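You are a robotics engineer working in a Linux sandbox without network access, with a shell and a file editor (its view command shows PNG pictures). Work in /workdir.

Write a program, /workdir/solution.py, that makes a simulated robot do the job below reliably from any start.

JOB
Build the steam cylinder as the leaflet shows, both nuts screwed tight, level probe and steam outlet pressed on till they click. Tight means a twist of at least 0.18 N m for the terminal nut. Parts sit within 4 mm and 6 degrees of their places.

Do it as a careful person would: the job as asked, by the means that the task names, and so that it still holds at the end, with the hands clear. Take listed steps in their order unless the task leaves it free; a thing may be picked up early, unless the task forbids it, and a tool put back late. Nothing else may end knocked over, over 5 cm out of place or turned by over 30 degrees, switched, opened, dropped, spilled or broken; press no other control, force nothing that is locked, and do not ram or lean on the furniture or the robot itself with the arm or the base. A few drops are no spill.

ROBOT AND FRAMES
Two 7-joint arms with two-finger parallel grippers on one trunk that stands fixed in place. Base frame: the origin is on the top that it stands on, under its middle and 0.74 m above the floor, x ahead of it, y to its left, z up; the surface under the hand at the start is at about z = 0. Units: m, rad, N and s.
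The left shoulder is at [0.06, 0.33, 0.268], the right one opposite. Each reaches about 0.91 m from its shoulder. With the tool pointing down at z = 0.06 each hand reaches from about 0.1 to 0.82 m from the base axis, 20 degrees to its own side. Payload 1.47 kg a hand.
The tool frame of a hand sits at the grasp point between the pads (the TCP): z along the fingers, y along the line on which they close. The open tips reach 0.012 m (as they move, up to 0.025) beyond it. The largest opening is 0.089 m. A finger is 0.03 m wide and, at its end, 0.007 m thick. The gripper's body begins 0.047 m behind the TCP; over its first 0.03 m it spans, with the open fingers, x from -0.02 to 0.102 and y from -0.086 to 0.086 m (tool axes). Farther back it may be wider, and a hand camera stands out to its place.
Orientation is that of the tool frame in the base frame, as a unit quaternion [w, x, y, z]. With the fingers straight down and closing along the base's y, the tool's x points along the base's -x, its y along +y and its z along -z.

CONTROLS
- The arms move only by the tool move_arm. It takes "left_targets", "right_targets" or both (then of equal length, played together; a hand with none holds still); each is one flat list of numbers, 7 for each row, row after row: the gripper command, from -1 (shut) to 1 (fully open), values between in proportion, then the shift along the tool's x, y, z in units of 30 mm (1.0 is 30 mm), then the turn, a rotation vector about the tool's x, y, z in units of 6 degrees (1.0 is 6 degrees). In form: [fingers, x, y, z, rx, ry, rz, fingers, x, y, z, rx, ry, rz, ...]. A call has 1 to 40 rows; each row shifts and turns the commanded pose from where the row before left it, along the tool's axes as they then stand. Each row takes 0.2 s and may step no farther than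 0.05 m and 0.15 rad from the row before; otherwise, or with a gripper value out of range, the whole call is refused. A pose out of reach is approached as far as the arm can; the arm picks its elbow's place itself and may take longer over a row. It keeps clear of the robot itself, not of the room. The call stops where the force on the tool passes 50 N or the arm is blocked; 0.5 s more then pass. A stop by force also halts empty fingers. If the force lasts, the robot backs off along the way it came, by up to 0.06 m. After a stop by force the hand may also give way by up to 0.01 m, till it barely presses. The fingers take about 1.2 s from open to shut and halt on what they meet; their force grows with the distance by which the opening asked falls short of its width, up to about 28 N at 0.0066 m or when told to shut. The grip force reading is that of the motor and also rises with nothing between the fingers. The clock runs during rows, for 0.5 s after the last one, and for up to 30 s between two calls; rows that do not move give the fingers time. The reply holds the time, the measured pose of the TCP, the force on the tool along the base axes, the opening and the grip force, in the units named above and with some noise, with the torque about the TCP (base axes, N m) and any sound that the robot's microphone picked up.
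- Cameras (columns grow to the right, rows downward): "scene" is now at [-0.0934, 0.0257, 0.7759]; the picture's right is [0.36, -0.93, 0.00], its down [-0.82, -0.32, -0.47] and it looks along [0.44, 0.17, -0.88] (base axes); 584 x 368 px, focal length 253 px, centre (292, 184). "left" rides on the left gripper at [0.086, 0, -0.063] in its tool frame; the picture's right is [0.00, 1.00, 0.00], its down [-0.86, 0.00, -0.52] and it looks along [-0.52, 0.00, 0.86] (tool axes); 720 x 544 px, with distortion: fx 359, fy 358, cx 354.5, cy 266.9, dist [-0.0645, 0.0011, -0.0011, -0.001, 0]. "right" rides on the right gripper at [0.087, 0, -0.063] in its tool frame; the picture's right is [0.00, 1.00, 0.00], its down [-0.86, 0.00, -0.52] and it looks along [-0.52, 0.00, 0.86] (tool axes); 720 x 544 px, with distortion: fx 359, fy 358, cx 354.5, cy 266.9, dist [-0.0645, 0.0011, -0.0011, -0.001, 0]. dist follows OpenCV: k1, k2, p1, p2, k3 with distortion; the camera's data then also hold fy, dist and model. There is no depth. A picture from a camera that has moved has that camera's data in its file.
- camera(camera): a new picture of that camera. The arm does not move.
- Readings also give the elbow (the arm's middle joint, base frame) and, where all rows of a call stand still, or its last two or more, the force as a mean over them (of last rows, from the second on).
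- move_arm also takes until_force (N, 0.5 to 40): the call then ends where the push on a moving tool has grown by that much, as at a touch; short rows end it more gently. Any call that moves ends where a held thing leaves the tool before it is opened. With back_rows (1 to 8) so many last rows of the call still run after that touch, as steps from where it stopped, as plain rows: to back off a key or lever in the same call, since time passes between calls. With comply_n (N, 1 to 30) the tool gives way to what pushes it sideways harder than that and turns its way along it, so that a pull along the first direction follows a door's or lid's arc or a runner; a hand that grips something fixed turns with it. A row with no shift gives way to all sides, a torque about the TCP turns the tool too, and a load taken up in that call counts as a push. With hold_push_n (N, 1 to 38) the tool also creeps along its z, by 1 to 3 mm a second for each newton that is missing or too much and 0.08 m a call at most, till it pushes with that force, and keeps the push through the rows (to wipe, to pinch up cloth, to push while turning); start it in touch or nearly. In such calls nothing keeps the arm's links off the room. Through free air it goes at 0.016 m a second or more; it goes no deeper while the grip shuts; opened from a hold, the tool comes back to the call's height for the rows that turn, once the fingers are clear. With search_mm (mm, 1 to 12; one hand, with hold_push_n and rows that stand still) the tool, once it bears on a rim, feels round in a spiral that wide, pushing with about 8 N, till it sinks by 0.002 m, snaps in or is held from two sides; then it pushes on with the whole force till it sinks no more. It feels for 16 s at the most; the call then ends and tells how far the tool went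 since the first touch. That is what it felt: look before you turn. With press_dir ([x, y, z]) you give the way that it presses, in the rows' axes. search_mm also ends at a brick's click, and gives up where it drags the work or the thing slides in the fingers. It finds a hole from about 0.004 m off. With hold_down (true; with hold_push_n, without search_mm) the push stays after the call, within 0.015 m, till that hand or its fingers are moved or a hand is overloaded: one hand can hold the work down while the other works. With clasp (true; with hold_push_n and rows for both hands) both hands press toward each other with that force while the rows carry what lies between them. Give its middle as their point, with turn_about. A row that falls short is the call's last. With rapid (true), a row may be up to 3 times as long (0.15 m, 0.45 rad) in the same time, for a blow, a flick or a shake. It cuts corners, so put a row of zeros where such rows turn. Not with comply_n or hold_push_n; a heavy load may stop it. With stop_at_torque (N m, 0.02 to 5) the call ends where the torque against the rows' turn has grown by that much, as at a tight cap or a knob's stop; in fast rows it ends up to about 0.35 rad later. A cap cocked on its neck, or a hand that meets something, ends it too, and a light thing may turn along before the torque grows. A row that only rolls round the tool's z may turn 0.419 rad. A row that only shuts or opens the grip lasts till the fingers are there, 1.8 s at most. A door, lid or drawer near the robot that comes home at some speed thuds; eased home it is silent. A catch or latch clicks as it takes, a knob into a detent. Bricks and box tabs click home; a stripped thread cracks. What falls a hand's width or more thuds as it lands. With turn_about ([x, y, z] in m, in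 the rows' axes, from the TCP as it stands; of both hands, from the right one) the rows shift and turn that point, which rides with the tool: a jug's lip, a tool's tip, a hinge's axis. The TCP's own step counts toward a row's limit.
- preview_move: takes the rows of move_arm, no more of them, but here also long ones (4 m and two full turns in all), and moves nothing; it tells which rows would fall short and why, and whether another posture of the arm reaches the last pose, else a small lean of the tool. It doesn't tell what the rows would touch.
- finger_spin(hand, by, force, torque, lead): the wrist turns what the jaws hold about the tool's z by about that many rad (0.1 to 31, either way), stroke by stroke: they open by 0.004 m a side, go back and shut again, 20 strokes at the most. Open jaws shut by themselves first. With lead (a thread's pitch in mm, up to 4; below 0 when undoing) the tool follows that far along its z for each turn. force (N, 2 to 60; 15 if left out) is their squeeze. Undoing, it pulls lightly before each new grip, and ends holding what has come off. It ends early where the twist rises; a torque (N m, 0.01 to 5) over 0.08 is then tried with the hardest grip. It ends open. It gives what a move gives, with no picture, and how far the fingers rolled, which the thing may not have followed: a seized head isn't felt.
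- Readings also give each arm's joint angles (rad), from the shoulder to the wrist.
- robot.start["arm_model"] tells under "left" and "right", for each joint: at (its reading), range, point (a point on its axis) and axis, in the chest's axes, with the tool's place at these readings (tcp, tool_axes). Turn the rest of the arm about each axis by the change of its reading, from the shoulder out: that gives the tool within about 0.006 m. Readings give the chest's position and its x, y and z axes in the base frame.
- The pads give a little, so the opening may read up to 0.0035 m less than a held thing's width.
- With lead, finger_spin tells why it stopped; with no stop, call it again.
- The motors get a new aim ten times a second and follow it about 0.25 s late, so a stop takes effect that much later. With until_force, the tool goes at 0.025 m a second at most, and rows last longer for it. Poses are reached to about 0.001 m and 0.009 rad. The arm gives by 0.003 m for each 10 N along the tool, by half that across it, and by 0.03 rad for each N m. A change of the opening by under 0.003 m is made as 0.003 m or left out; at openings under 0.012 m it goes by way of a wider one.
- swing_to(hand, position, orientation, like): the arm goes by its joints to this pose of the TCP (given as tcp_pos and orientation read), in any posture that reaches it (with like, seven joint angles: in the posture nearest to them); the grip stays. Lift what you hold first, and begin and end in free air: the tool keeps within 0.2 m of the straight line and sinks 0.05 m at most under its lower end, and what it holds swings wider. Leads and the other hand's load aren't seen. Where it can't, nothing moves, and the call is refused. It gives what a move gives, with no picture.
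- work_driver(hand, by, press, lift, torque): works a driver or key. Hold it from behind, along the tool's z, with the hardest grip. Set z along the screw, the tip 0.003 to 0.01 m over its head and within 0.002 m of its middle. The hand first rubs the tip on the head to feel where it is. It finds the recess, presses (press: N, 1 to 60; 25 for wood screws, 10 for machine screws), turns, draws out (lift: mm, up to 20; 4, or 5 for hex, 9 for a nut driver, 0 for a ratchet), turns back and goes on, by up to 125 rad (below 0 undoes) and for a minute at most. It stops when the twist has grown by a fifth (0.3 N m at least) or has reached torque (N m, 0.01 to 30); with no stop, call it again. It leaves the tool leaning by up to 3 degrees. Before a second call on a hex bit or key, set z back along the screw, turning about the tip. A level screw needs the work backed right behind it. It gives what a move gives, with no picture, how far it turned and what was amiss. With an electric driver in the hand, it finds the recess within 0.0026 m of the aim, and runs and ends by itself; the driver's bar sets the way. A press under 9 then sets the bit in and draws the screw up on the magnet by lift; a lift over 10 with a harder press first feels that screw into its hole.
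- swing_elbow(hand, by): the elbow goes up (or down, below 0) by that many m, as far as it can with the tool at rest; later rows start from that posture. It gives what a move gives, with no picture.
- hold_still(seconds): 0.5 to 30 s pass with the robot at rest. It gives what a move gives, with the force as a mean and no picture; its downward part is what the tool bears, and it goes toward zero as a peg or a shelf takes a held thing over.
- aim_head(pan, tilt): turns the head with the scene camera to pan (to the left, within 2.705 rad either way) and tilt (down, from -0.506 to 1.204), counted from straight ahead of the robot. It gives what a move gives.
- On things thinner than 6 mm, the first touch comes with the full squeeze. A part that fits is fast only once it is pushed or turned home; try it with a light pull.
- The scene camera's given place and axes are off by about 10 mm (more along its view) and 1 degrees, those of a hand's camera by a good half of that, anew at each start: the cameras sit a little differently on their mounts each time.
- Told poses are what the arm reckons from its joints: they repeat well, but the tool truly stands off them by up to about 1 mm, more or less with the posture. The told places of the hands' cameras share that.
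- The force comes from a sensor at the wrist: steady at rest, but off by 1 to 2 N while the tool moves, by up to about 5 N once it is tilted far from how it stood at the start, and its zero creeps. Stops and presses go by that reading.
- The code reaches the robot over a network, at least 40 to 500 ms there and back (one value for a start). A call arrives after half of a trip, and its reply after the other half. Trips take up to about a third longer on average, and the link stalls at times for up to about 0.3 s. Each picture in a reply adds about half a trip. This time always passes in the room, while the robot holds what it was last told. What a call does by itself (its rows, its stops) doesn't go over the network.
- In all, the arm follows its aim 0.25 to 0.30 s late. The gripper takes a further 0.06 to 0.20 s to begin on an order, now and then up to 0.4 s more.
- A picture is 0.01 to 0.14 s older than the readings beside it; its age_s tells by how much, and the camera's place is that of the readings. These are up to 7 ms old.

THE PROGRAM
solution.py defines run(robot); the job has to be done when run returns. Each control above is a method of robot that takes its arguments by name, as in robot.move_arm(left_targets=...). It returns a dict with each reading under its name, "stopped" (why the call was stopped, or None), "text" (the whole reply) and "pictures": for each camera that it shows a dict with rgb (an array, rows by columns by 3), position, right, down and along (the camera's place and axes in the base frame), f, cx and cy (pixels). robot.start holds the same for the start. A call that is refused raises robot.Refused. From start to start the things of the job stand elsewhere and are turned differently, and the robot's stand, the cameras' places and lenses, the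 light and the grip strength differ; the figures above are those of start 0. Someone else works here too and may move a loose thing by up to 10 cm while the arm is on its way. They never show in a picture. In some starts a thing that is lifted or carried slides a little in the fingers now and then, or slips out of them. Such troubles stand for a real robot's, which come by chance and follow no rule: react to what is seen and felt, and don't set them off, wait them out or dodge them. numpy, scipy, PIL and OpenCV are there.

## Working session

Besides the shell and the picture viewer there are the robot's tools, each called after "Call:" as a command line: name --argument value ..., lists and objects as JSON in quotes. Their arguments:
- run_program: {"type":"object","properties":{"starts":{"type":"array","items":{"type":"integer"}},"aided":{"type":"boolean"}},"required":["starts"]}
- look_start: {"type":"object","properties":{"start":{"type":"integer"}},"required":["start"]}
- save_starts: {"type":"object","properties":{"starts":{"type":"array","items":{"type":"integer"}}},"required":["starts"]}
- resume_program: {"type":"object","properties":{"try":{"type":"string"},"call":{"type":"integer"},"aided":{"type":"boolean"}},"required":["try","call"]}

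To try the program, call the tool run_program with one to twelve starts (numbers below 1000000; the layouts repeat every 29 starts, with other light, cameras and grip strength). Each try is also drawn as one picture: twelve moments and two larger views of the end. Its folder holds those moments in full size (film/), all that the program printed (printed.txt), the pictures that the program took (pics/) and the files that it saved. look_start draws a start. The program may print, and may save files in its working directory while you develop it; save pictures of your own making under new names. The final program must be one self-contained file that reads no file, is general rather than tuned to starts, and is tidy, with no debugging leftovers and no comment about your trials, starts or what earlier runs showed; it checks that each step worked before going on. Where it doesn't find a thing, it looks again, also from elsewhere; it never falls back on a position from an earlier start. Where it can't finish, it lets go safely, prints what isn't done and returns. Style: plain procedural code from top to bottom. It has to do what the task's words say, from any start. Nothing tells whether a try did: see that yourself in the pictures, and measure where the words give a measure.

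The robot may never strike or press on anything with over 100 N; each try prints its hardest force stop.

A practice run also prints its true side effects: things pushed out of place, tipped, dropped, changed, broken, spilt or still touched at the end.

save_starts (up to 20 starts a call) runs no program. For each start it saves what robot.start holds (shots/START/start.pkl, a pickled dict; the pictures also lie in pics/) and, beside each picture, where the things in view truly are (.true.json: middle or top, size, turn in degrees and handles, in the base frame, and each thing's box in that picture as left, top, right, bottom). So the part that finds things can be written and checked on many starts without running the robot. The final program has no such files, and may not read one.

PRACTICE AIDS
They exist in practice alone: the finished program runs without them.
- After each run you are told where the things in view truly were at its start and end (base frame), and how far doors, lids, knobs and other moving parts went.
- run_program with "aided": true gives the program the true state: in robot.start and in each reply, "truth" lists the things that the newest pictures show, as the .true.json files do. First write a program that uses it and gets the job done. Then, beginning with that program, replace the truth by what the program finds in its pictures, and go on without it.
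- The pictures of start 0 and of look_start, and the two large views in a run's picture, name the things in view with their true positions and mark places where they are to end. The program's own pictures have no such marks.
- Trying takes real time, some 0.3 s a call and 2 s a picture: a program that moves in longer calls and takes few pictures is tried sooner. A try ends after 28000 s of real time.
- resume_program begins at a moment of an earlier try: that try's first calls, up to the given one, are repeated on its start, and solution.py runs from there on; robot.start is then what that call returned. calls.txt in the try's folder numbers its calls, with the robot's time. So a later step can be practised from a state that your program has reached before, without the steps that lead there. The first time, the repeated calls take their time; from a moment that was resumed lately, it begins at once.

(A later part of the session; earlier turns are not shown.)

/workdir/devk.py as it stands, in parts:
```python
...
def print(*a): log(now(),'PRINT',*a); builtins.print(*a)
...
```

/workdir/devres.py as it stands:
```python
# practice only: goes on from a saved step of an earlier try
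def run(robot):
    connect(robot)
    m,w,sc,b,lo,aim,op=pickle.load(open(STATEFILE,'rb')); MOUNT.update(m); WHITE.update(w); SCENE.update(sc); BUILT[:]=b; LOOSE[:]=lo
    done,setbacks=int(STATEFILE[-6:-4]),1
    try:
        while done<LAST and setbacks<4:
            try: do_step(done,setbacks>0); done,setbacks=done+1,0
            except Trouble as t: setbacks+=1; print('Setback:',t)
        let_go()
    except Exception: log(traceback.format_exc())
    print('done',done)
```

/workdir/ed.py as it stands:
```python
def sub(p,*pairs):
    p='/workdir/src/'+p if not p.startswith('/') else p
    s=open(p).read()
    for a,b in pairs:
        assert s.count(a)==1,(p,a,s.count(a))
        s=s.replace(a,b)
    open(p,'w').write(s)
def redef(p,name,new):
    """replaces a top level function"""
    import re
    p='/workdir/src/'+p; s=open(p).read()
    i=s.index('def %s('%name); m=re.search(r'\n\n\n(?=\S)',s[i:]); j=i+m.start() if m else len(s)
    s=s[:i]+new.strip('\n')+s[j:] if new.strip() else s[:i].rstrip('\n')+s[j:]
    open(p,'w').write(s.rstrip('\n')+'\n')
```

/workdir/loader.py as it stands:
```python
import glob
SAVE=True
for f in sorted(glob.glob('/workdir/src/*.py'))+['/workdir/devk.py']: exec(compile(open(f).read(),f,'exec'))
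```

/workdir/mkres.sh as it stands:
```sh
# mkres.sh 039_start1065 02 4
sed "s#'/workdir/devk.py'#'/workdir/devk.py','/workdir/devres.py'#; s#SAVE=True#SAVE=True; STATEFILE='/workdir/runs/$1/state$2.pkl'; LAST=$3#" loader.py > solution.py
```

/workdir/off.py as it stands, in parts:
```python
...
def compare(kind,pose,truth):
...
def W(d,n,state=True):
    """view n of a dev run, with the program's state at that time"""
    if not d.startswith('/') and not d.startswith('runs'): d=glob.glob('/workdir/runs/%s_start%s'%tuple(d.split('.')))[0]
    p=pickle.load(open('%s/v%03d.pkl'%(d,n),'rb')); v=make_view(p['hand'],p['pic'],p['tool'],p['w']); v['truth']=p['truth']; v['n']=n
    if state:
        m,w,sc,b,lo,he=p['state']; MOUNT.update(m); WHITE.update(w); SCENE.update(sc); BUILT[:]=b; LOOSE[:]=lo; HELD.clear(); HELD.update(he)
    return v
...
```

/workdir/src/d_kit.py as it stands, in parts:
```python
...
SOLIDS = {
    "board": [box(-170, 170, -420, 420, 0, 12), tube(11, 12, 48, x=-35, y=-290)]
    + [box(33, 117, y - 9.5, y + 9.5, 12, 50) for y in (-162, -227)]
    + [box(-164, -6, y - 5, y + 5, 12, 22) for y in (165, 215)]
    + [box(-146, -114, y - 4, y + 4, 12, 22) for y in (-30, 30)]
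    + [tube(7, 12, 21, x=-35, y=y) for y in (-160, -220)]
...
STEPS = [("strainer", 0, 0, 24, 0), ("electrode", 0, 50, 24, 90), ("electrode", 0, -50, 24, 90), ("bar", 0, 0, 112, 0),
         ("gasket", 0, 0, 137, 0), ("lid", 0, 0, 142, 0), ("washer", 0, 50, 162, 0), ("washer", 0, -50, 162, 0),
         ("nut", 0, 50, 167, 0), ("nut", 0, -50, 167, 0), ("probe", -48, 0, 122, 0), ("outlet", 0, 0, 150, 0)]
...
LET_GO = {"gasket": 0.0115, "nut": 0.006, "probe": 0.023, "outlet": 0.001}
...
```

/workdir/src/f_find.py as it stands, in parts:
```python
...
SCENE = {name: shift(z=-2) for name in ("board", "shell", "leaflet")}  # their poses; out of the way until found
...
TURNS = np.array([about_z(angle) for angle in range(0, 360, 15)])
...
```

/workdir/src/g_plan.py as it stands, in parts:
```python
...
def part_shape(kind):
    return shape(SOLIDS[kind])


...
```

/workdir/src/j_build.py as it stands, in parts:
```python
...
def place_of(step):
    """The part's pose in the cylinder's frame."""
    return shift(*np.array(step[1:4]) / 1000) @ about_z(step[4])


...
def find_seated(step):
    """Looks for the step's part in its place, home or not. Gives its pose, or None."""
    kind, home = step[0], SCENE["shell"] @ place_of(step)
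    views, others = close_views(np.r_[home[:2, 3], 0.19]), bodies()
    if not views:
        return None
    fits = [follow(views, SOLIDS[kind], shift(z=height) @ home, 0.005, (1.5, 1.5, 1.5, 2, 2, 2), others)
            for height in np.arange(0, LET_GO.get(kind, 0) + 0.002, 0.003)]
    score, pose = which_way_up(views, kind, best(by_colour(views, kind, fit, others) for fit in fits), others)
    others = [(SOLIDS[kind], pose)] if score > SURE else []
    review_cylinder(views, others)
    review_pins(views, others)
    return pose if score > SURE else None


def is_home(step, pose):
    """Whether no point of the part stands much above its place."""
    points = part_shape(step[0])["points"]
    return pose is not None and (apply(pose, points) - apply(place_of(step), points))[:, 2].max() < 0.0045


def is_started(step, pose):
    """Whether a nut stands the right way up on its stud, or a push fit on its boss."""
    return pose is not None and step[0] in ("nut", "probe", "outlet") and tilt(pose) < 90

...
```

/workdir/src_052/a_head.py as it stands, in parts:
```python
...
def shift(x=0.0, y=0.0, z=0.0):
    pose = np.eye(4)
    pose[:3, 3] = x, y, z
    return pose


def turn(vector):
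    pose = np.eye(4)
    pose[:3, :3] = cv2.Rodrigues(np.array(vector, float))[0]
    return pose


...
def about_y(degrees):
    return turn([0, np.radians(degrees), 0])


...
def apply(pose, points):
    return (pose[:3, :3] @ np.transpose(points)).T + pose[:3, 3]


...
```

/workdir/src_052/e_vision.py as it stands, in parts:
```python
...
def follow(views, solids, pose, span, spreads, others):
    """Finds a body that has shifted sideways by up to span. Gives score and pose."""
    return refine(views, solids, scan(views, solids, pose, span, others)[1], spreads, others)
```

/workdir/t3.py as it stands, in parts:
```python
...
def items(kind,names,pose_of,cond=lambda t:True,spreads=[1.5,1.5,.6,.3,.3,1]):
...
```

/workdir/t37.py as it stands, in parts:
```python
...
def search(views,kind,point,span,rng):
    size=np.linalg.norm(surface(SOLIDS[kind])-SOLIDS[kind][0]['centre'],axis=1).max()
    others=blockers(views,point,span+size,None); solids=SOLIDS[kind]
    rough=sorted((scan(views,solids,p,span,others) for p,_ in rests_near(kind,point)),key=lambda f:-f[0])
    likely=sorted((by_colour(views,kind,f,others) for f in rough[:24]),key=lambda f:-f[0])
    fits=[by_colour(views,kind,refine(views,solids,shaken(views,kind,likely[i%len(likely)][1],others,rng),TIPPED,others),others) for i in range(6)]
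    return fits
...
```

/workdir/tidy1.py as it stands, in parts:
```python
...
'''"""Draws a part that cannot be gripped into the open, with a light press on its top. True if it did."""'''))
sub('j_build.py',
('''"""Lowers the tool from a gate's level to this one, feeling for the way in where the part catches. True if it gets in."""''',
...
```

```bash
cd /workdir; cat devk.py; cat t118.py | head -40; ls runs | tr '\n' ' ' | cut -c1-3000; df -h /workdir | tail -1; nproc
```

```text
# dev logging wrapped round the solution's functions
import pickle, builtins, time, traceback
def log(*a): builtins.print(*a,file=open('log.txt','a'))
def r1(v,k=1000): return np.round(np.array(v)*k,1).tolist()
def now(): return '%6.1f %4.0f #%d'%(ROBOT['now']['time_s'],time.process_time(),NCALL[0])
PRESS=[]; NCALL=[0]; TRUTH={}; NPIC=[0]
HH={'strainer':108,'electrode':160,'bar':10,'gasket':5,'lid':24,'washer':5,'nut':14,'probe':56,'outlet':46}
def compare(kind,pose):
    c=apply(pose,[0,0,HH[kind]/2000]); ts=[t for t in TRUTH.get('last',[]) if kind in t['name']]
    o='%s %s t%.1f h%.0f'%(kind,r1(c),tilt(pose),heading(pose[:3,2] if 20<tilt(pose)<160 else pose[:3,0]))
    if not ts: return o
    t=min(ts,key=lambda t:np.linalg.norm(c-t['centre']))
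    return o+' ERR %s true t%d y%d'%(r1(c-t['centre']),t['tilt'],t['yaw'])
def wrap(name,after=None,before=None):
    f=globals()[name]
    def g(*a,**k):
        if before: before(*a,**k)
        r=f(*a,**k)
        if after: after(r,*a,**k)
        return r
    globals()[name]=g
def a_call(r,control,**k):
    NCALL[0]+=1
    if r.get('truth') and r.get('pictures'): TRUTH['last']=r['truth']
    h=k.get('hand') or k.get('camera') or ('left' if 'left_targets' in k else 'right')
    t=[l for l in r['text'].split('\n') if l.strip() and not l.startswith(('left_','right_','chest','head','time_s','left joints','right joints'))]
    t=' | '.join(t).replace('the force on the tool changed by as much as was asked; the commanded pose now lies on the row\'s line, as far along as the tool got','TOUCH')
    if control=='camera': builtins.print(now(),'camera',h,file=open('calls.log','a')); return
    line=(now(),control[:5],h[0],{a:b for a,b in k.items() if a in('until_force','hold_push_n','search_mm')} or '','p',r1(r[h+'_tcp_pos']),'y%.0f l%.0f'%(heading(tool_pose(h)[:3,1])-90,lean_of(tool_pose(h))),'q',np.round(np.degrees(r[h+'_joint angles'])).astype(int).tolist(),'F',r[h+'_wrist_force'],'w',r[h+'_gripper_width'],t[:300])
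    builtins.print(*line,file=open('calls.log','a'))
    if 'stop_at_torque' in k: PRESS[:]=PRESS[-1:]+[r[h+'_wrist_force']]; t+=' before %s'%PRESS[0]; line+=(PRESS[0],)
    if 'left the tool' in t and PICKT[1]: log(now(),'  DROP',PICKT[1]['kind'],'%.1f s after pick at'%(r['time_s']-PICKT[0]),r1(PICKT[1]['tool'][:3,3]),'now',r1(r[h+'_tcp_pos']),control,'thud' in t); return
    if 'hold_push_n' in k or 'heard' in t or control=='finger_spin' or (r['stopped'] and 'TOUCH' not in t): log('   ',*line)
wrap('call',a_call)
def a_look(v,hand):
    v['n']=NPIC[0]=NPIC[0]+1
    if SAVE: pickle.dump(dict(pic=v['lens'],hand=hand,tool=v['tool'],w=v['opening'],truth=TRUTH.get('last'),state=(MOUNT,WHITE,SCENE,BUILT,LOOSE,HELD)),open('v%03d.pkl'%v['n'],'wb'))
wrap('look',a_look)
def vs(views): return 'v'+','.join(str(v['n']) for v in views)
wrap('calibrate',lambda r,h,a,b:log(now(),'cal',h,'%.2f'%r,r1(SCENE['shell'][:3,3]),'%.1f'%heading(SCENE['shell'][:3,0]),r1(MOUNT[h][:3,3])))
wrap('take_stock',lambda r,k,v=None:log(now(),'stock',len(LOOSE),'of',len(k),' '.join('%s%s t%.0f'%(p['kind'][0],np.round(middle(p['kind'],p['pose'])[:2]*1000).astype(int).tolist(),tilt(p['pose'])) for p in LOOSE)))
LEAD=[0]
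leads0=leads
def leads(v,k,c):
    for i,(s,p) in enumerate(leads0(v,k,c)):
        if s<SURE or i>=c: log(now(),'  lead',i,vs(v),'%.2f'%s,compare(k,p))
        yield s,p
wrap('identify',lambda r,v,k,*a:len(a)<3 or log(now(),'  identify',vs(v),'%.2f'%r[0],compare(k,r[1]) if r[1] is not None else None))
def kind_of(solids): return next((k for k in HH if SOLIDS[k] is solids),None)
INSEAT=[0]
wrap('find_seated',lambda r,s:(INSEAT.__setitem__(0,0),log(now(),'  seated',SEAT[-1][0] if SEAT else None,'%.2f'%max([0]+[x[1] for x in SEAT]),None if r is None else 'dz %.1f '%((r-place_of(s))[2,3]*1000)+compare(s[0],r))),lambda s:(INSEAT.__setitem__(0,1),SEAT.clear()))
SEAT=[]
wrap('by_colour',lambda r,v,*a:INSEAT[0] and SEAT.append((vs(v),r[0])))
wrap('follow',lambda r,v,s,p,*a:kind_of(s) and not INSEAT[0] and log(now(),'  follow',vs(v),'%.2f'%r[0],'d',r1(middle(kind_of(s),r[1])-middle(kind_of(s),p)),compare(kind_of(s),r[1])))
wrap('come_down_on',lambda r,p,g:r or log(now(),'  UNREACHABLE'),lambda p,g:log(now(),'  grasp',g['hand'],'y%.0f l%.0f'%(heading(g['tool'][:3,1])-90,lean_of(g['tool'])),r1(g['tool'][:3,3]),'w',g.get('width'),'open %.4f'%g['opening'],'pad',r1(g['pad'][:3,3]) if 'pad' in g else ''))
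BEST=[]
wrap('refine',lambda r,*a:BEST.append(round(r[0],2)))
def a_grip(r,v,g):
    d=inverse(g['pad'])@r@inverse(g['planned'])@g['pad']
    log(now(),'  grip',vs([v]),max(BEST+[0]),'d',r1(d[:3,3]),r1(turn_vector(d),57.3),'w',v['opening'],compare(g['kind'],v['tool']@r),'PRIOR',compare(g['kind'],v['tool']@g['grip']).split('ERR')[-1].split('true')[0])
wrap('measure_grip',a_grip,lambda *a:BEST.clear())
wrap('review_cylinder',lambda r,v,o:log(now(),'  review',vs(v),r1(SCENE['shell'][:3,3]),'%.1f'%heading(SCENE['shell'][:3,0]),' '.join(s['name'][0]+str(r1(s['centre'][:2])) for s in BUILT if s['name'] in PINS and not s.get('held')),[t['centre'] for t in TRUTH.get('last',[]) if 'shell' in t['name']]))
wrap('sink',lambda r,h,g,l:log(now(),'  sink',r,'dz %.1f'%((tool_pose(h)[2,3]-l)*1000),'F',reading(h,'wrist_force')))
wrap('lay_down',None,lambda h,s:log(now(),'  lay down at',r1(s['pose'][:3,3]),'t%.0f'%tilt(s['pose'])))
def b_step(i,again):
    step=STEPS[i]
    pickle.dump((MOUNT,WHITE,SCENE,BUILT,LOOSE,AIM,OPENING),open('state%02d.pkl'%STEPS.index(step),'wb')); log(now(),'STEP',STEPS.index(step),step[0])
wrap('do_step',None,b_step)
def reachable(hand, goal):
    t=ROBOT["robot"].preview_move(**rows_to(hand, goal, 0.04))["text"]
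    if "every row is in reach" not in t: log(now(),'  PREVIEW',hand,r1(goal[:3,3]),'y%.0f l%.0f'%(heading(goal[:3,1])-90,lean_of(goal)),t[:300].replace('\n',' '))
    return "every row is in reach" in t
wrap('swing',lambda r,h,g:r or log(now(),'  NOSWING',h,r1(g[:3,3]),'y%.0f l%.0f'%(heading(g[:3,1])-90,lean_of(g))))
PICKT=[0,None]
wrap('pick',lambda r,p,g:PICKT.__setitem__(slice(0,2),[ROBOT['now']['time_s'],g]))
def print(*a): log(now(),'PRINT',*a); builtins.print(*a)
run0=run
def run(robot):
    try: run0(robot)
    except Exception: log(traceback.format_exc()); builtins.print('CRASH')
exec(open('/workdir/off.py').read())
import re,collections
R=collections.defaultdict(list)
for f in sorted(glob.glob('runs/0[345]*/log.txt')):
    if f<'runs/036': continue
    step=None; sh=None
    for l in open(f):
        m=re.search(r'STEP (\d+)',l)
        if m: step=STEPS[int(m.group(1))]
        m=re.search(r'review v\S+ \[(.*?)\] (\S+)',l)
        if m: sh=shift(*np.array(eval(m.group(1)))/1000)@about_z(float(m.group(2)))
        m=re.search(r'seated (v\S+) (\S+) dz (\S+) (\w+) \[(.*?)\] t(\S+)',l)
        if m:
            c=np.array(eval(m.group(5)))/1000; off=np.linalg.norm((c-(sh@place_of(step))[:3,3])[:2])*1000
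            R[step[0]].append((round(off,1),float(m.group(3)),float(m.group(6)),float(m.group(2)),f[5:-8],m.group(1)))
for k,v in R.items():
    h=[x for x in v if x[1]<3]; print(k,len(h),sorted(h)[::-1][:5])
002_start1 004_start0 005_start0 006_start1 006_start11 006_start4 007_start0 008_start0 009_start0 010_start0 011_start0 012_start0 013_start0 014_start0 015_start0 016_start0 017_start30 017_start33 017_start36 017_start39 017_start40 017_start44 017_start45 017_start54 018_start40 019_start0 019_start2 020_start0 020_start2 020_start6 020_start9 021_start0 021_start2 021_start6 021_start9 022_start59 022_start62 022_start65 022_start68 022_start69 022_start74 023_start103 023_start106 023_start112 023_start114 023_start88 023_start90 023_start91 023_start92 023_start94 023_start97 023_start98 023_start99 024_start88 025_start0 026_start124 026_start133 026_start142 026_start144 027_start129 027_start130 027_start131 027_start134 027_start136 027_start137 028_start146 028_start152 028_start158 028_start159 028_start160 028_start161 028_start163 028_start165 028_start166 028_start167 028_start168 028_start169 029_start175 029_start178 029_start181 029_start184 029_start185 029_start186 029_start190 029_start193 029_start196 029_start199 029_start201 029_start202 030_start0 031_start204 031_start207 031_start210 031_start213 031_start214 031_start215 031_start219 031_start220 031_start222 031_start228 031_start230 031_start231 032_start0 032_start2 032_start30 032_start33 032_start36 032_start39 032_start40 032_start44 032_start45 032_start54 032_start6 032_start9 033_start232 033_start233 033_start234 033_start235 033_start236 033_start237 033_start238 033_start239 033_start240 033_start241 033_start242 033_start243 034_start0 034_start3 034_start7 035_start16 035_start22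 035_start27 035_start3 036_start13 036_start14 036_start2 036_start21 036_start23 036_start24 036_start6 036_start9 037_start1016 037_start1018 037_start1019 037_start1022 037_start1025 037_start1026 037_start1027 037_start1031 037_start1034 037_start1040 037_start1042 037_start1043 038_start1044 038_start1045 038_start1046 038_start1047 038_start1048 038_start1049 038_start1050 038_start1053 039_start1057 039_start1058 039_start1061 039_start1064 039_start1065 039_start1067 040_start1065 041_start1068 041_start1069 041_start1070 041_start1071 041_start1072 041_start1073 041_start1074 041_start1075 041_start1076 041_start1077 041_start1078 041_start1079 042_start244 042_start245 042_start246 042_start247 042_start248 042_start249 042_start250 042_start251 042_start252 042_start253 042_start254 042_start255 043_start256 043_start257 043_start258 043_start259 043_start260 043_start261 043_start262 043_start263 043_start264 043_start265 043_start266 043_start267 044_start261 045_start265 046_start265 047_start265 048_start268 048_start269 048_start270 048_start271 048_start272 048_start273 048_start274 048_start275 048_start276 048_start277 048_start278 048_start279 049_start280 049_start281 049_start282 049_start283 049_start284 049_start285 049_start286 049_start287 049_start288 049_start289 049_start291 049_start294 050_start283 051_start1080 051_start1081 051_start1082 051_sta
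/dev/vda        252G   40G   42G  49% /
2
```

```bash
cd /workdir; cat devinj3.py; cat mock.py; cat allmock.sh; cat build.py
```

```text
# practice only: drops the small parts on their way to the lid
RNG=np.random.default_rng()
INJ={'left':0}
COUNTS={'washer':3,'nut':1,'probe':1,'outlet':1}
present0=present
def present(hand,goal,height):
    g=HELD[hand]
    if INJ['left'] and goal['pose'][2,3]>.1:
        INJ['left']-=1; INJ['tries']=0
        tool=next(placements(dict(g,grip=g['planned']),goal,obstacles())); top=next(tops(hand,tool,riding(hand))); park(other_hand(hand))
        u=RNG.random()
        if u<.15:
            low=AIM[hand]; rise(hand)
        else:
            lift_clear(hand)
            if u<.55: d=(AIM[hand]-top)[:2,3]*RNG.uniform(.2,.9)+RNG.normal(0,.02,2)
            elif u<.7 and g['kind']=='washer': d=apply(SCENE['board'],[RNG.choice([-1,1])*RNG.uniform(.17,.22),RNG.uniform(-.3,-.03),0])[:2]-top[:2,3]
            else: d=RNG.normal(0,.02,2)
            travel(hand,shift(*d)@top) or travel(hand,top)
            if u>.85: move(hand,shift(z=RNG.uniform(0,.8)*(tool[2,3]+height-top[2,3]))@AIM[hand])
        log(now(),'  INJECT',g['kind'],r1(middle(g['kind'],AIM[hand]@g['grip'])-SCENE['shell'][:3,3]))
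        jaws(hand,g['width']+.006); jaws(hand,0); raise Trouble('injected')
    return present0(hand,goal,height)
def run(robot):
    connect(robot)
    take_stock([s[0] for s in STEPS],get_bearings())
    for i,step in enumerate(STEPS):
        INJ.update(left=COUNTS.get(step[0],0),tries=0); k=0
        while INJ['tries']<3:
            INJ['tries']+=1
            try: do_step(i,k>0); log(now(),'RESULT',step[0],'ok',k); break
            except Trouble as t: log(now(),'PRINT',t); k+=1
            except Exception: log(traceback.format_exc()); return
        else:
            log(now(),'RESULT',step[0],'FAILED',[(t['centre'],t['tilt'],t['yaw']) for t in TRUTH['last'] if step[0] in t['name']]); return
# kinematic mock: control flow and planning only; vision is replaced by the truth
import sys,os,glob,pickle,time
for f in sorted(glob.glob('/workdir/src/*.py')): exec(compile(open(f).read(),f,'exec'))
sys.path.insert(0,'/workdir'); from tab import load
LAY=int(sys.argv[1]); st=pickle.load(open('/workdir/shots/0/start.pkl','rb')); th=load(LAY)
HH={'strainer':108,'electrode':160,'bar':10,'gasket':5,'lid':24,'washer':5,'nut':14,'probe':56,'outlet':46}
src=open('/workdir/t8h.py').read(); exec(src[src.index('NAMES='):src.index('def setup')])
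WORLD=[{'kind':k,'pose':true_pose(k,t)} for k,n in NAMES.items() for t in th.get(n,[])]
if os.environ.get('NUDGE'):
    for p in WORLD:
        if p['kind']=='probe': p['pose']=shift(*eval(os.environ['NUDGE']))@shift(.1685,.1621,.02)@about_z(-52.7)@about_y(90)
SH=shift(*th['cylinder shell'][0]['centre'][:2])
class Robot:
    Refused=type('Refused',(Exception,),{})
    start=st
    def __init__(s): s.p={}; s.w={h:FULL_OPENING for h in HANDS}; s.t=0; s.held={}; s.n=0
    def reply(s,**k):
        r=dict(stopped=None,text='',time_s=s.t,pictures={}); s.n+=1
        for h in HANDS:
            p=s.p.setdefault(h,tool_pose(h)); x,y,z,w=Rotation.from_matrix(p[:3,:3]).as_quat()
            r.update({h+'_tcp_pos':p[:3,3].copy(),h+'_orientation':[w,x,y,z],h+'_gripper_width':s.w[h],h+'_wrist_force':[0,0,0],h+'_joint angles':(lambda j:[0]*7 if j is None else j)(posture(h,p))})
            if h in s.held: s.held[h][0]['pose']=p@s.held[h][1]
        r.update(k); return r
    def preview_move(s,**k): return {'text':'every row is in reach'}
    def swing_to(s,hand,position,orientation,like):
        w,x,y,z=orientation; p=shift(*position); p[:3,:3]=Rotation.from_quat([x,y,z,w]).as_matrix(); s.p[hand]=p; s.t+=2.5; return s.reply()
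    def hold_still(s,seconds): s.t+=seconds; return s.reply()
    def camera(s,camera): return s.reply(pictures={camera:st['pictures'][camera]})
    def finger_spin(s,hand,**k): s.t+=150; return s.reply(stopped='torque',**{'fingers rolled':15})
    def move_arm(s,**k):
        h='left' if 'left_targets' in k else 'right'; rows=np.reshape(k[h+'_targets'],(-1,7)); p=s.p.setdefault(h,tool_pose(h))
        for r in rows:
            assert np.linalg.norm(r[1:4])*.03<=.05 and np.linalg.norm(r[4:])*np.radians(6)<=.15,r
            p=p@shift(*(r[1:4]*.03))@turn(r[4:]*np.radians(6)); s.t+=max(.2,np.linalg.norm(r[1:4])*.03/.025*('until_force' in k))
        s.p[h]=p; s.t+=.8; w=(rows[-1,0]+1)/2*FULL_OPENING
        if w>0: s.held.pop(h,None); s.w[h]=w
        elif h not in s.held:
            s.w[h]=0
            if LAST and is_near(LAST[0]['tool'],p,.004,3):
                g=LAST.pop(); part=near(g['kind'],middle(g['kind'],g['tool']@g['grip'])); s.held[h]=(part,inverse(p)@part['pose']); s.w[h]=g['width']
        return s.reply(text='heard: snap' if 'stop_at_torque' in k else '')
LAST=[]
def near(kind,point): return min((p for p in WORLD if p['kind']==kind),key=lambda p:np.linalg.norm(middle(kind,p['pose'])-point))
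def make_view(hand,picture,tool,opening): return dict(lens=None,hand=hand,tool=tool,opening=opening)
def find_leaflet(v): SCENE['leaflet']=SH@shift(.188,th['cylinder leaflet'][0]['centre'][1]-SH[1,3] if 'cylinder leaflet' in th else .22,.005)@about_y(30); return True
def find_shell(v): return .6,SH
def calibrate(h,a,b): SCENE.update(shell=SH,board=SH); return .6
def leads(v,kind,n): return [(.5,p['pose']) for p in WORLD if p['kind']==kind and np.linalg.norm((p['pose']-SH)[:2,3])>.08]
def identify(v,kind,point,*a): assert v; return .5,near(kind,point)['pose']
def follow(v,s,pose,*a): assert v; return .5,pose
def refine(v,s,pose,*a): return .5,pose
def by_colour(v,k,f,o): return f
def which_way_up(v,k,f,o): return f
def measure_grip(v,g): return g['grip']
cd0=come_down_on
def come_down_on(part,g):
    print('   %4.0f %3.0fs %s %s y%.0f l%.0f w%.0f'%(ROBOT['robot'].t,time.process_time(),part['kind'],g['hand'],heading(g['tool'][:3,1])-90,lean_of(g['tool']),g.get('width',0)*1000)); LAST[:]=[g] if 'grip' in g else []; return cd0(part,g)
SAVE=False; os.makedirs('/tmp/mk%d'%LAY,exist_ok=True); os.chdir('/tmp/mk%d'%LAY); open('log.txt','w'); open('calls.log','w')
if len(sys.argv)>2:
    mg0=measure_grip
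    def measure_grip(v,g): BEST.append(0); return mg0(v,g)
    exec(open('/workdir/devk.py').read())
if os.environ.get('FORCE'):
    tr0=transfers
    def transfers(kind,pose,goals,room,margins): return tr0(kind,pose,goals,room,(0.007,) if kind=='bar' else margins)
r=Robot(); run(r); print('layout',LAY,'robot time %.0f'%r.t,'calls',r.n,'cpu %.0f'%time.process_time())
seq 0 28 | xargs -P2 -I{} sh -c 'python3 mock.py {} > /tmp/mock{}.txt 2>&1'
for i in $(seq 0 28); do echo "$(tail -1 /tmp/mock$i.txt) picks $(grep -c ' w[1-9]' /tmp/mock$i.txt) $(grep -h -E 'Setback|Not done|Error' /tmp/mock$i.txt | head -2 | tr '\n' ' ')"; done
import glob,re
s='\n\n\n'.join(open(f).read().strip('\n') for f in sorted(glob.glob('/workdir/src/*.py')))+'\n'
open('/workdir/final.py','w').write(s)
```

```bash
cd /workdir; python3 - <<'EOF'
from ed import sub, redef
sub('j_build.py',('''    fits = [follow(views, SOLIDS[kind], shift(z=height) @ home, 0.005, (1.5, 1.5, 1.5, 2, 2, 2), others)
            for height in np.arange(0, LET_GO.get(kind, 0) + 0.002, 0.003)]
''','''    guesses = [shift(z=height) @ home for height in np.arange(0, LET_GO.get(kind, 0) + 0.002, 0.003)]
    if kind == "gasket":  # one side of it may have caught on the rim
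        guesses += [shift(z=0.008) @ home @ turn(0.1 * axis) for axis in TURNS[::4, :3, 0]]
    fits = [follow(views, SOLIDS[kind], guess, 0.005, (1.5, 1.5, 1.5, 2, 2, 2), others) for guess in guesses]
'''))
redef('j_build.py','is_home','''
def is_home(step, pose):
    """Whether the part is centred on its place, with no point of it much too high."""
    if pose is None:
        return False
    points, home = part_shape(step[0])["points"], SCENE["shell"] @ place_of(step)
    return (np.linalg.norm((pose - home)[:2, 3]) < 0.0055
            and (apply(pose, points) - apply(home, points))[:, 2].max() < 0.0045)
''')
EOF
cat > t124.py <<'EOF'
exec(open('/workdir/off.py').read())
import re,collections,copy
R=collections.defaultdict(list)
for f in sorted(glob.glob('runs/0[345]*/log.txt')):
    if f<'runs/036': continue
    step=None; d=f[:-8]
    for l in open(f):
        m=re.search(r'STEP (\d+)',l)
        if m: step=STEPS[int(m.group(1))]
        m=re.search(r'seated v(\S+) (\S+) dz (\S+) (\w+) \[(.*?)\] t(\S+)',l)
        if m and (len(sys.argv)<2 or step[0] in sys.argv[1:]):
            try: vs=[W(d,int(n)) for n in m.group(1).split(',')]
            except Exception as e: continue
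            close_views=lambda *a:vs
            p=find_seated(step)
            if p is None: print(d,m.group(1),step[0],'NONE, was',m.group(2),m.group(3)); continue
            h=SCENE['shell']@place_of(step); c=compare(step[0],p,vs[0]['truth'])
            R[step[0]].append((round(np.linalg.norm((p-h)[:2,3])*1000,1),round((p-h)[2,3]*1000,1),float(m.group(3)),bool(is_home(step,p)),d[5:],m.group(1),c[0]))
for k,v in R.items():
    print(k,len(v))
    for x in sorted(v)[::-1][:4]+[x for x in v if not x[3] and (k not in('nut','probe','outlet') or x[1]<3)]: print('   ',x)
EOF
time python3 t124.py
```

```text
strainer 59
    (np.float64(2.6), np.float64(-0.2), 0.0, True, '041_start1077', '21,22', 'strainer e[1.2, 0.4, -0.0] tilt 1/0 dyaw 0.0')
    (np.float64(2.3), np.float64(-0.3), -0.3, True, '053_start1089', '19,20', 'strainer e[1.2, 0.8, -0.3] tilt 1/0 dyaw 0.0')
    (np.float64(2.2), np.float64(0.1), -0.0, True, '041_start1068', '19,20', 'strainer e[-0.7, 1.3, -0.1] tilt 1/0 dyaw 0.0')
    (np.float64(2.2), np.float64(-0.4), -0.0, True, '053_start1093', '19,20', 'strainer e[-0.2, -1.1, -0.0] tilt 1/0 dyaw 0.0')
electrode 106
    (np.float64(3.1), np.float64(0.9), 0.8, True, '041_start1074', '33,34', 'electrode e[-0.1, -1.3, 0.8] tilt 0/1 dyaw 2.9')
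    (np.float64(3.1), np.float64(0.4), 0.3, True, '053_start1092', '33,34', 'electrode e[1.3, -1.4, 0.3] tilt 0/1 dyaw 2.8')
    (np.float64(3.0), np.float64(0.2), 0.5, True, '051_start1084', '33,34', 'electrode e[0.7, -1.5, 0.5] tilt 1/1 dyaw 2.6')
    (np.float64(2.7), np.float64(0.7), 0.5, True, '041_start1079', '31,32', 'electrode e[0.6, -0.5, 0.5] tilt 0/1 dyaw 3.0')
bar 46
    (np.float64(2.4), np.float64(0.6), 0.8, True, '037_start1019', '52,53', 'bar e[0.3, 1.1, 0.8] tilt 0/0 dyaw 0.2')
    (np.float64(1.8), np.float64(0.5), 0.7, True, '041_start1073', '43,44', 'bar e[-1.0, -0.1, 0.7] tilt 8/0 dyaw 0.2')
    (np.float64(1.6), np.float64(0.9), 0.9, True, '053_start1092', '43,44', 'bar e[0.6, -0.0, 0.9] tilt 2/0 dyaw 0.3')
    (np.float64(1.6), np.float64(0.9), 0.9, True, '037_start1042', '43,44', 'bar e[1.1, 0.3, 0.9] tilt 2/0 dyaw -0.4')
gasket 42
    (np.float64(7.4), np.float64(7.9), 8.4, False, '053_start1094', '58,59', 'gasket e[0.2, -1.0, -0.4] tilt 6/7 dyaw 0.0')
    (np.float64(7.2), np.float64(-0.1), -0.0, False, '053_start1094', '60,61', 'gasket e[0.1, -0.6, -8.5] tilt 3/7 dyaw 0.0')
    (np.float64(5.7), np.float64(7.7), 7.6, False, '053_start1094', '46,47', 'gasket e[0.5, -0.4, -0.9] tilt 6/6 dyaw 0.0')
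    (np.float64(3.6), np.float64(6.5), 6.9, False, '036_start14', '67,68', 'gasket e[-0.8, -0.8, 0.5] tilt 5/175 dyaw 0.0')
    (np.float64(3.6), np.float64(6.5), 6.9, False, '036_start14', '67,68', 'gasket e[-0.8, -0.8, 0.5] tilt 5/175 dyaw 0.0')
    (np.float64(5.7), np.float64(7.7), 7.6, False, '053_start1094', '46,47', 'gasket e[0.5, -0.4, -0.9] tilt 6/6 dyaw 0.0')
    (np.float64(7.4), np.float64(7.9), 8.4, False, '053_start1094', '58,59', 'gasket e[0.2, -1.0, -0.4] tilt 6/7 dyaw 0.0')
    (np.float64(7.2), np.float64(-0.1), -0.0, False, '053_start1094', '60,61', 'gasket e[0.1, -0.6, -8.5] tilt 3/7 dyaw 0.0')
lid 30
    (np.float64(1.3), np.float64(0.0), 0.4, True, '037_start1031', '55,56', 'lid e[1.7, -0.0, 0.4] tilt 1/0 dyaw 0.5')
    (np.float64(1.1), np.float64(0.1), 0.6, True, '053_start1091', '55,56', 'lid e[-0.8, -0.4, 0.6] tilt 0/0 dyaw -0.1')
    (np.float64(1.0), np.float64(0.4), 0.6, True, '041_start1075', '53,54', 'lid e[-0.6, 0.8, 0.6] tilt 0/0 dyaw 0.5')
    (np.float64(0.9), np.float64(0.2), 0.2, True, '041_start1069', '55,56', 'lid e[0.7, 0.6, 0.2] tilt 0/0 dyaw 0.4')
washer 55
    (np.float64(1.9), np.float64(0.1), 0.5, True, '041_start1072', '67,68', 'washer e[-0.5, 0.1, -0.0] tilt 1/0 dyaw 0.0')
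    (np.float64(1.8), np.float64(-0.3), 0.1, True, '037_start1019', '87,88', 'washer e[0.4, 0.6, -0.4] tilt 2/0 dyaw 0.0')
    (np.float64(1.7), np.float64(-0.7), -0.4, True, '053_start1095', '96,97', 'washer e[-0.4, -1.5, -0.9] tilt 1/0 dyaw 0.0')
    (np.float64(1.5), np.float64(-0.6), -0.1, True, '041_start1077', '89,90', 'washer e[0.4, 0.6, -0.6] tilt 2/0 dyaw 0.0')
nut 109
    (np.float64(1.8), np.float64(6.6), 6.6, False, '041_start1079', '71,72', 'nut e[-0.1, 0.1, 0.6] tilt 2/0 dyaw 0.0')
    (np.float64(1.6), np.float64(13.5), 13.8, False, '045_start265', '1,2', 'nut e[0.3, 1.5, -0.1] tilt 177/180 dyaw 0.0')
    (np.float64(1.5), np.float64(6.5), 7.2, False, '037_start1042', '73,74', 'nut e[1.6, -0.1, 1.2] tilt 1/0 dyaw 0.0')
    (np.float64(1.5), np.float64(6.4), 7.0, False, '041_start1072', '73,74', 'nut e[-0.3, 0.0, 1.0] tilt 3/0 dyaw 0.0')
probe 50
    (np.float64(1.8), np.float64(-1.5), -1.0, True, '041_start1072', '123,124', 'probe e[-0.0, -0.0, -1.0] tilt 1/0 dyaw 0.0')
    (np.float64(1.6), np.float64(20.1), 20.6, False, '037_start1034', '123,124', 'probe e[-0.7, -0.2, -1.4] tilt 1/3 dyaw 0.0')
    (np.float64(1.5), np.float64(20.4), 20.6, False, '041_start1079', '93,94', 'probe e[-0.8, 0.7, -2.4] tilt 1/3 dyaw 0.0')
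    (np.float64(1.5), np.float64(-0.8), -0.5, True, '041_start1068', '95,96', 'probe e[-0.5, 1.0, -1.5] tilt 2/1 dyaw 0.0')
outlet 52
    (np.float64(0.9), np.float64(2.0), 2.2, True, '041_start1076', '138,139', 'outlet e[0.2, -0.1, 1.2] tilt 0/0 dyaw 0.0')
    (np.float64(0.9), np.float64(1.8), 2.3, True, '044_start261', '32,33', 'outlet e[-0.5, -0.1, 1.3] tilt 0/0 dyaw 0.0')
    (np.float64(0.8), np.float64(1.8), 2.0, True, '037_start1042', '107,108', 'outlet e[0.5, 0.7, 1.0] tilt 0/0 dyaw 0.0')
    (np.float64(0.8), np.float64(1.7), 2.1, True, '041_start1075', '116,117', 'outlet e[-0.4, 0.9, 1.1] tilt 0/0 dyaw 0.0')
real	3m17.439s
user	3m4.245s
sys	0m2.955s
```

```bash
cd /workdir; python3 - <<'EOF'
from ed import sub, redef
sub('j_build.py',('''        guesses += [shift(z=0.008) @ home @ turn(0.1 * axis) for axis in TURNS[::4, :3, 0]]
''','''        guesses += list(home @ TURNS[::4] @ shift(0.005, 0, 0.008) @ about_y(-6))
'''))
EOF
time python3 t124.py gasket; grep -n "STEP\|INJECT\|PRINT\|RESULT\|stock" runs/053_start1091/log.txt | tail -32 | cut -c1-200; grep -n "STEP\|INJECT\|PRINT\|RESULT\|stock" runs/053_start1088/log.txt | tail -14 | cut -c1-200
```

```text
gasket 42
    (np.float64(7.4), np.float64(7.9), 8.4, False, '053_start1094', '58,59', 'gasket e[0.2, -1.0, -0.4] tilt 6/7 dyaw 0.0')
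    (np.float64(7.3), np.float64(7.9), -0.0, False, '053_start1094', '60,61', 'gasket e[0.2, -0.8, -0.5] tilt 7/7 dyaw 0.0')
    (np.float64(5.7), np.float64(7.7), 7.6, False, '053_start1094', '46,47', 'gasket e[0.5, -0.4, -0.9] tilt 6/6 dyaw 0.0')
    (np.float64(3.6), np.float64(6.6), 6.9, False, '036_start14', '67,68', 'gasket e[-0.8, -0.7, 0.6] tilt 5/175 dyaw 0.0')
    (np.float64(3.6), np.float64(6.6), 6.9, False, '036_start14', '67,68', 'gasket e[-0.8, -0.7, 0.6] tilt 5/175 dyaw 0.0')
    (np.float64(5.7), np.float64(7.7), 7.6, False, '053_start1094', '46,47', 'gasket e[0.5, -0.4, -0.9] tilt 6/6 dyaw 0.0')
    (np.float64(7.4), np.float64(7.9), 8.4, False, '053_start1094', '58,59', 'gasket e[0.2, -1.0, -0.4] tilt 6/7 dyaw 0.0')
    (np.float64(7.3), np.float64(7.9), -0.0, False, '053_start1094', '60,61', 'gasket e[0.2, -0.8, -0.5] tilt 7/7 dyaw 0.0')
83: 582.3   50 #264 STEP 6 washer
88: 654.8   64 #297 stock 6 of 6 o[275, -70] t101 p[204, -83] t90 w[319, -39] t0 w[369, 59] t0 n[331, -212] t0 n[337, 62] t0
103: 838.9   83 #378   INJECT washer [-2.5, 70.9, 249.3]
104: 841.8   83 #380 PRINT injected
105: 841.8   83 #380 STEP 6 washer
110: 903.8   96 #410 stock 6 of 6 o[275, -70] t101 p[203, -83] t90 w[319, -39] t0 w[352, 253] t0 n[331, -212] t0 n[444, -177] t0
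113: 926.6   96 #419   INJECT washer [-17.9, 86.6, 261.7]
115: 929.3   96 #421 PRINT injected
116: 929.3   96 #421 STEP 6 washer
121: 996.0  108 #452 stock 6 of 6 o[275, -70] t101 p[204, -83] t90 w[319, -39] t0 w[271, 303] t0 n[330, -212] t0 n[443, -177] t0
132:1086.5  111 #491 RESULT washer ok 3
133:1086.5  111 #491 STEP 7 washer
137:1116.0  113 #504   INJECT washer [-36.3, -218.8, 51.8]
138:1118.8  113 #506 PRINT injected
139:1118.8  113 #506 STEP 7 washer
143:1170.2  121 #530 stock 5 of 5 o[275, -70] t101 p[203, -83] t90 w[320, -40] t0 n[331, -212] t0 n[444, -177] t0
147:1205.0  122 #544   INJECT washer [34.2, -30.6, 235.5]
149:1207.5  122 #546 PRINT injected
150:1207.5  122 #546 STEP 7 washer
156:1276.3  137 #576 stock 5 of 5 o[275, -70] t101 p[204, -84] t84 w[395, 122] t0 n[330, -212] t0 n[443, -177] t0
159:1300.0  137 #585   INJECT washer [3.9, -97.0, 262.1]
161:1303.2  137 #587 PRINT injected
162:1303.2  137 #587 STEP 7 washer
168:1375.5  152 #618 stock 5 of 5 o[275, -70] t101 p[204, -84] t84 w[358, 81] t0 n[331, -212] t0 n[443, -177] t0
170:1404.3  213 #628 PRINT no way was found to grip the washer
171:1404.3  213 #628 STEP 7 washer
177:1507.2  227 #658 stock 5 of 5 o[275, -70] t101 p[204, -84] t84 w[358, 81] t0 n[330, -212] t0 n[443, -177] t0
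179:1535.2  288 #668 PRINT no way was found to grip the washer
180:1535.2  288 #668 STEP 7 washer
186:1637.8  301 #698 stock 5 of 5 o[275, -70] t101 p[204, -84] t84 w[358, 81] t0 n[330, -212] t0 n[443, -177] t0
188:1660.0  328 #706 PRINT no way was found to grip the washer
189:1660.0  328 #706 RESULT washer FAILED [([0.355, 0.228, 0.165], 0, -164.0), ([0.358, 0.081, 0.015], 180, -93.0)]
233:1958.9  217 #790 RESULT nut ok 1
234:1958.9  217 #790 STEP 10 probe
243:2039.7  224 #826   INJECT probe [-3.3, -73.1, 304.6]
245:2042.5  224 #828 PRINT injected
246:2042.5  224 #828 STEP 10 probe
250:2104.5  238 #855 stock 2 of 2 o[185, -158] t127 p[410, -8] t87
252:2125.1  270 #865 PRINT no way was found to grip the probe
253:2125.1  270 #865 STEP 10 probe
257:2214.5  284 #889 stock 2 of 2 o[185, -158] t128 p[410, -8] t87
259:2235.1  322 #899 PRINT no way was found to grip the probe
260:2235.1  322 #899 STEP 10 probe
264:2325.3  336 #923 stock 2 of 2 o[185, -158] t127 p[410, -8] t87
266:2346.1  375 #933 PRINT no way was found to grip the probe
267:2346.1  375 #933 RESULT probe FAILED [([0.427, -0.011, 0.02], 90, 83.0)]
real	0m32.647s
user	0m31.426s
sys	0m0.272s
```

```bash
cd /workdir; awk 'NR<3' runs/053_start1091/calls.txt; grep -n " 130[0-9]\.\| 131[0-2]\." runs/053_start1091/calls.txt | head; grep -n " 204[0-9]\." runs/053_start1088/calls.txt | head; bash mkres.sh 053_start1091 07 8; cat solution.py
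```

```text
1 2.9 s swing_to
2 5.2 s swing_to
791:791 1300.0 s swing_to
792:792 1301.7 s move_arm
793:793 1303.2 s move_arm
794:794 1304.2 s move_arm
795:795 1305.5 s move_arm
796:796 1306.0 s preview_move
797:797 1307.2 s move_arm
798:798 1309.4 s move_arm
799:799 1309.6 s camera
800:800 1310.2 s preview_move
1099:1099 2041.2 s move_arm
1100:1100 2042.5 s move_arm
1101:1101 2043.3 s move_arm
1102:1102 2044.3 s move_arm
1103:1103 2047.2 s swing_to
1104:1104 2049.7 s swing_to
import glob
SAVE=True; STATEFILE='/workdir/runs/053_start1091/state07.pkl'; LAST=8
for f in sorted(glob.glob('/workdir/src/*.py'))+['/workdir/devk.py','/workdir/devres.py']: exec(compile(open(f).read(),f,'exec'))
```

Call:
resume_program --try "053_start1091" --call 793 --aided true

```text
start 1091: the program ran to its end; ended at 1664 s after 189 calls; force stops 0; side effects: none; picture: runs/054_start1091/film.png
truly, at the start (base frame, m): tall strainer middle [0.472, 0.064, 0.066], turned 62.0 degrees; electrode middle [0.43, 0.018, 0.092], turned -90.0 degrees; electrode middle [0.43, -0.047, 0.092], turned -90.0 degrees; spacer bar middle [0.225, 0.18, 0.027], turned -90.0 degrees; rim gasket middle [0.27, 0.37, 0.025], turned -90.0 degrees; cylinder lid middle [0.44, 0.37, 0.024], turned -90.0 degrees; sealing washer middle [0.32, 0.02, 0.024], turned -90.0 degrees; sealing washer middle [0.32, -0.04, 0.024], turned -90.0 degrees; terminal nut middle [0.338, 0.062, 0.019], turned 57.0 degrees; terminal nut middle [0.331, -0.213, 0.019], turned -43.0 degrees; level probe middle [0.188, -0.081, 0.02], turned 81.0 degrees; steam outlet middle [0.27, -0.072, 0.027], turned -80.0 degrees; cylinder shell middle [0.355, 0.18, 0.081], turned -90.0 degrees; cylinder kit board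 middle [0.355, 0.18, 0.024], turned -90.0 degrees; cylinder leaflet middle [0.637, 0.395, 0.133], turned -90.0 degrees; blue work t-shirt middle [0.358, -0.358, 0.048], its own corners (two of the hem, then the upper outer ends) [[0.349, -0.265, 0.009], [0.377, -0.368, 0.006], [0.228, -0.277, 0.016], [0.417, -0.289, 0.005]], the middle of its top edge [0.326, -0.467, 0.009], 12% lying open
truly, at the end (base frame, m): tall strainer middle [0.355, 0.179, 0.078], turned 37.0 degrees; electrode middle [0.355, 0.13, 0.104], turned -90.0 degrees; electrode middle [0.355, 0.229, 0.104], turned -90.0 degrees; spacer bar middle [0.356, 0.179, 0.117], turned 90.0 degrees; rim gasket middle [0.355, 0.179, 0.14], turned -128.0 degrees; cylinder lid middle [0.355, 0.179, 0.154], turned -90.0 degrees; sealing washer middle [0.355, 0.228, 0.165], turned -164.0 degrees; sealing washer middle [0.355, 0.13, 0.165], turned 16.0 degrees; terminal nut middle [0.444, -0.178, 0.019], turned 179.0 degrees; terminal nut middle [0.331, -0.213, 0.019], turned -43.0 degrees; level probe middle [0.188, -0.081, 0.02], turned 81.0 degrees; steam outlet middle [0.27, -0.072, 0.027], turned -80.0 degrees; cylinder shell middle [0.355, 0.18, 0.081], turned -90.0 degrees; cylinder kit board middle [0.355, 0.18, 0.024], turned -90.0 degrees; blue work t-shirt middle [0.358, -0.358, 0.048], its own corners (two of the hem, then the upper outer ends) [[0.349, -0.265, 0.009], [0.377, -0.368, 0.006], [0.228, -0.277, 0.016], [0.417, -0.289, 0.005]], the middle of its top edge [0.326, -0.467, 0.009], 12% lying open; white laundry tote middle [0.335, -0.366, 0.038], turned -180.0 degrees
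Setback: the washer was not found
done 8
```

```bash
cd /workdir; cut -c1-260 runs/054_start1091/log.txt
```

```text
1303.2    1 #0 STEP 7 washer
1312.3    2 #6   review v1,2 [354.5, 178.9, 0.3] 0.1  [[0.355, 0.18, 0.081]]
1312.3    2 #6   seated v1,2 0.09 None
1332.5    4 #16   lead 0 v3,4,5,6 0.30 probe [187.4, -80.9, 20.5] t90.0 h-8 ERR [-0.6, 0.1, 0.5] true t90 y81
1347.7    7 #22   identify v7,8 0.41 probe [187.4, -82.0, 20.5] t90.0 h-8 ERR [-0.6, -1.0, 0.5] true t90 y81
1372.8   11 #31   identify v9,10 0.60 washer [358.2, 80.6, 14.6] t0.0 h-0 ERR [0.2, -0.4, -0.4] true t180 y-93
1372.8   13 #31 stock 5 of 5 o[275, -70] t101 p[204, -84] t90 w[358, 81] t0 n[331, -212] t0 n[444, -177] t0
1394.5   14 #39   identify v11,12 0.62 washer [358.2, 80.5, 14.8] t0.0 h-0 ERR [0.2, -0.5, -0.2] true t180 y-93
1478.8   42 #59   identify v13,14 0.00 washer [362.8, 95.0, 14.5] t0.0 h-0 ERR [64.8, 22.0, -0.5] true t180 y-94
1478.8   42 #59 PRINT Setback: the washer was not found
1478.8   42 #59 STEP 7 washer
1493.1   42 #65   review v15,16 [354.4, 179.2, 0.5] 0.2  [[0.355, 0.18, 0.081]]
1493.1   42 #65   seated v15,16 0.08 None
1538.2   50 #83   identify v21,22 0.64 washer [297.5, 72.7, 15.0] t0.0 h0 ERR [-0.5, -0.3, -0.0] true t180 y-94
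1538.2   52 #83 stock 5 of 5 o[275, -70] t101 p[203, -83] t90 w[298, 73] t0 n[331, -212] t0 n[443, -177] t0
1558.9   53 #91   identify v23,24 0.65 washer [297.5, 72.6, 14.6] t0.0 h0 ERR [-0.5, -0.4, -0.4] true t180 y-94
1558.9   54 #91   grasp left y-259 l25 [297.6, 72.3, 42.4] w 0.024 open 0.0380 pad [11.0, 0.0, 24.2]
1573.2   54 #96   follow v25 0.55 d [-0.3, 0.3, -0.0] washer [297.2, 72.9, 14.5] t0.0 h0 ERR [-0.8, -0.1, -0.5] true t180 y-94
1578.6   54 #98   lay down at [394.2, -178.1, 12.0] t0
1592.6   54 #103   grip v26 0.43 d [-0.6, 0.8, -1.3] [-0.0, 0.0, 0.1] w 0.0228 washer [394.7, -179.2, 46.1] t0.2 h180 ERR [0.7, -0.2, 1.1] true t180 y-16 PRIOR  [0.8, 0.5, 0.1] 
1616.5   55 #114   identify v27,28 0.62 washer [392.2, -177.5, 15.3] t0.0 h0 ERR [-0.8, 0.5, 0.3] true t180 y-17
1616.5   55 #114   grasp right y-152 l0 [392.2, -177.5, 38.4] w 0.024 open 0.0380 pad [0.0, 0.0, 24.0]
1622.1   56 #117   follow v29 0.58 d [-0.5, -0.2, -0.0] washer [391.7, -177.7, 14.5] t0.0 h0 ERR [-1.3, 0.3, -0.5] true t180 y-17
1637.5   56 #125   grip v30 0.44 d [-0.0, -1.2, -0.8] [-0.1, -0.0, -0.1] w 0.024 washer [353.6, 129.5, 208.7] t0.1 h-119 ERR [-2.4, -0.5, -0.3] true t180 y16 PRIOR  [-1.5, -1.3, -0.3] 
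1637.5   56 #125   review v30 [353.0, 179.3, 0.6] 0.1  [[0.355, 0.18, 0.081]]
1645.4   56 #130   sink True dz -0.8 F [-0.3, -1.2, 3.3]
1663.6   57 #139   review v31,32 [354.4, 179.1, 0.4] 0.2  [[0.355, 0.18, 0.081]]
1663.6   57 #139   seated v31,32 0.57 dz 0.6 washer [354.8, 129.5, 165.1] t1.5 h0 ERR [-0.2, -0.5, 0.1] true t180 y16
1663.6   57 #139 PRINT done 8
```

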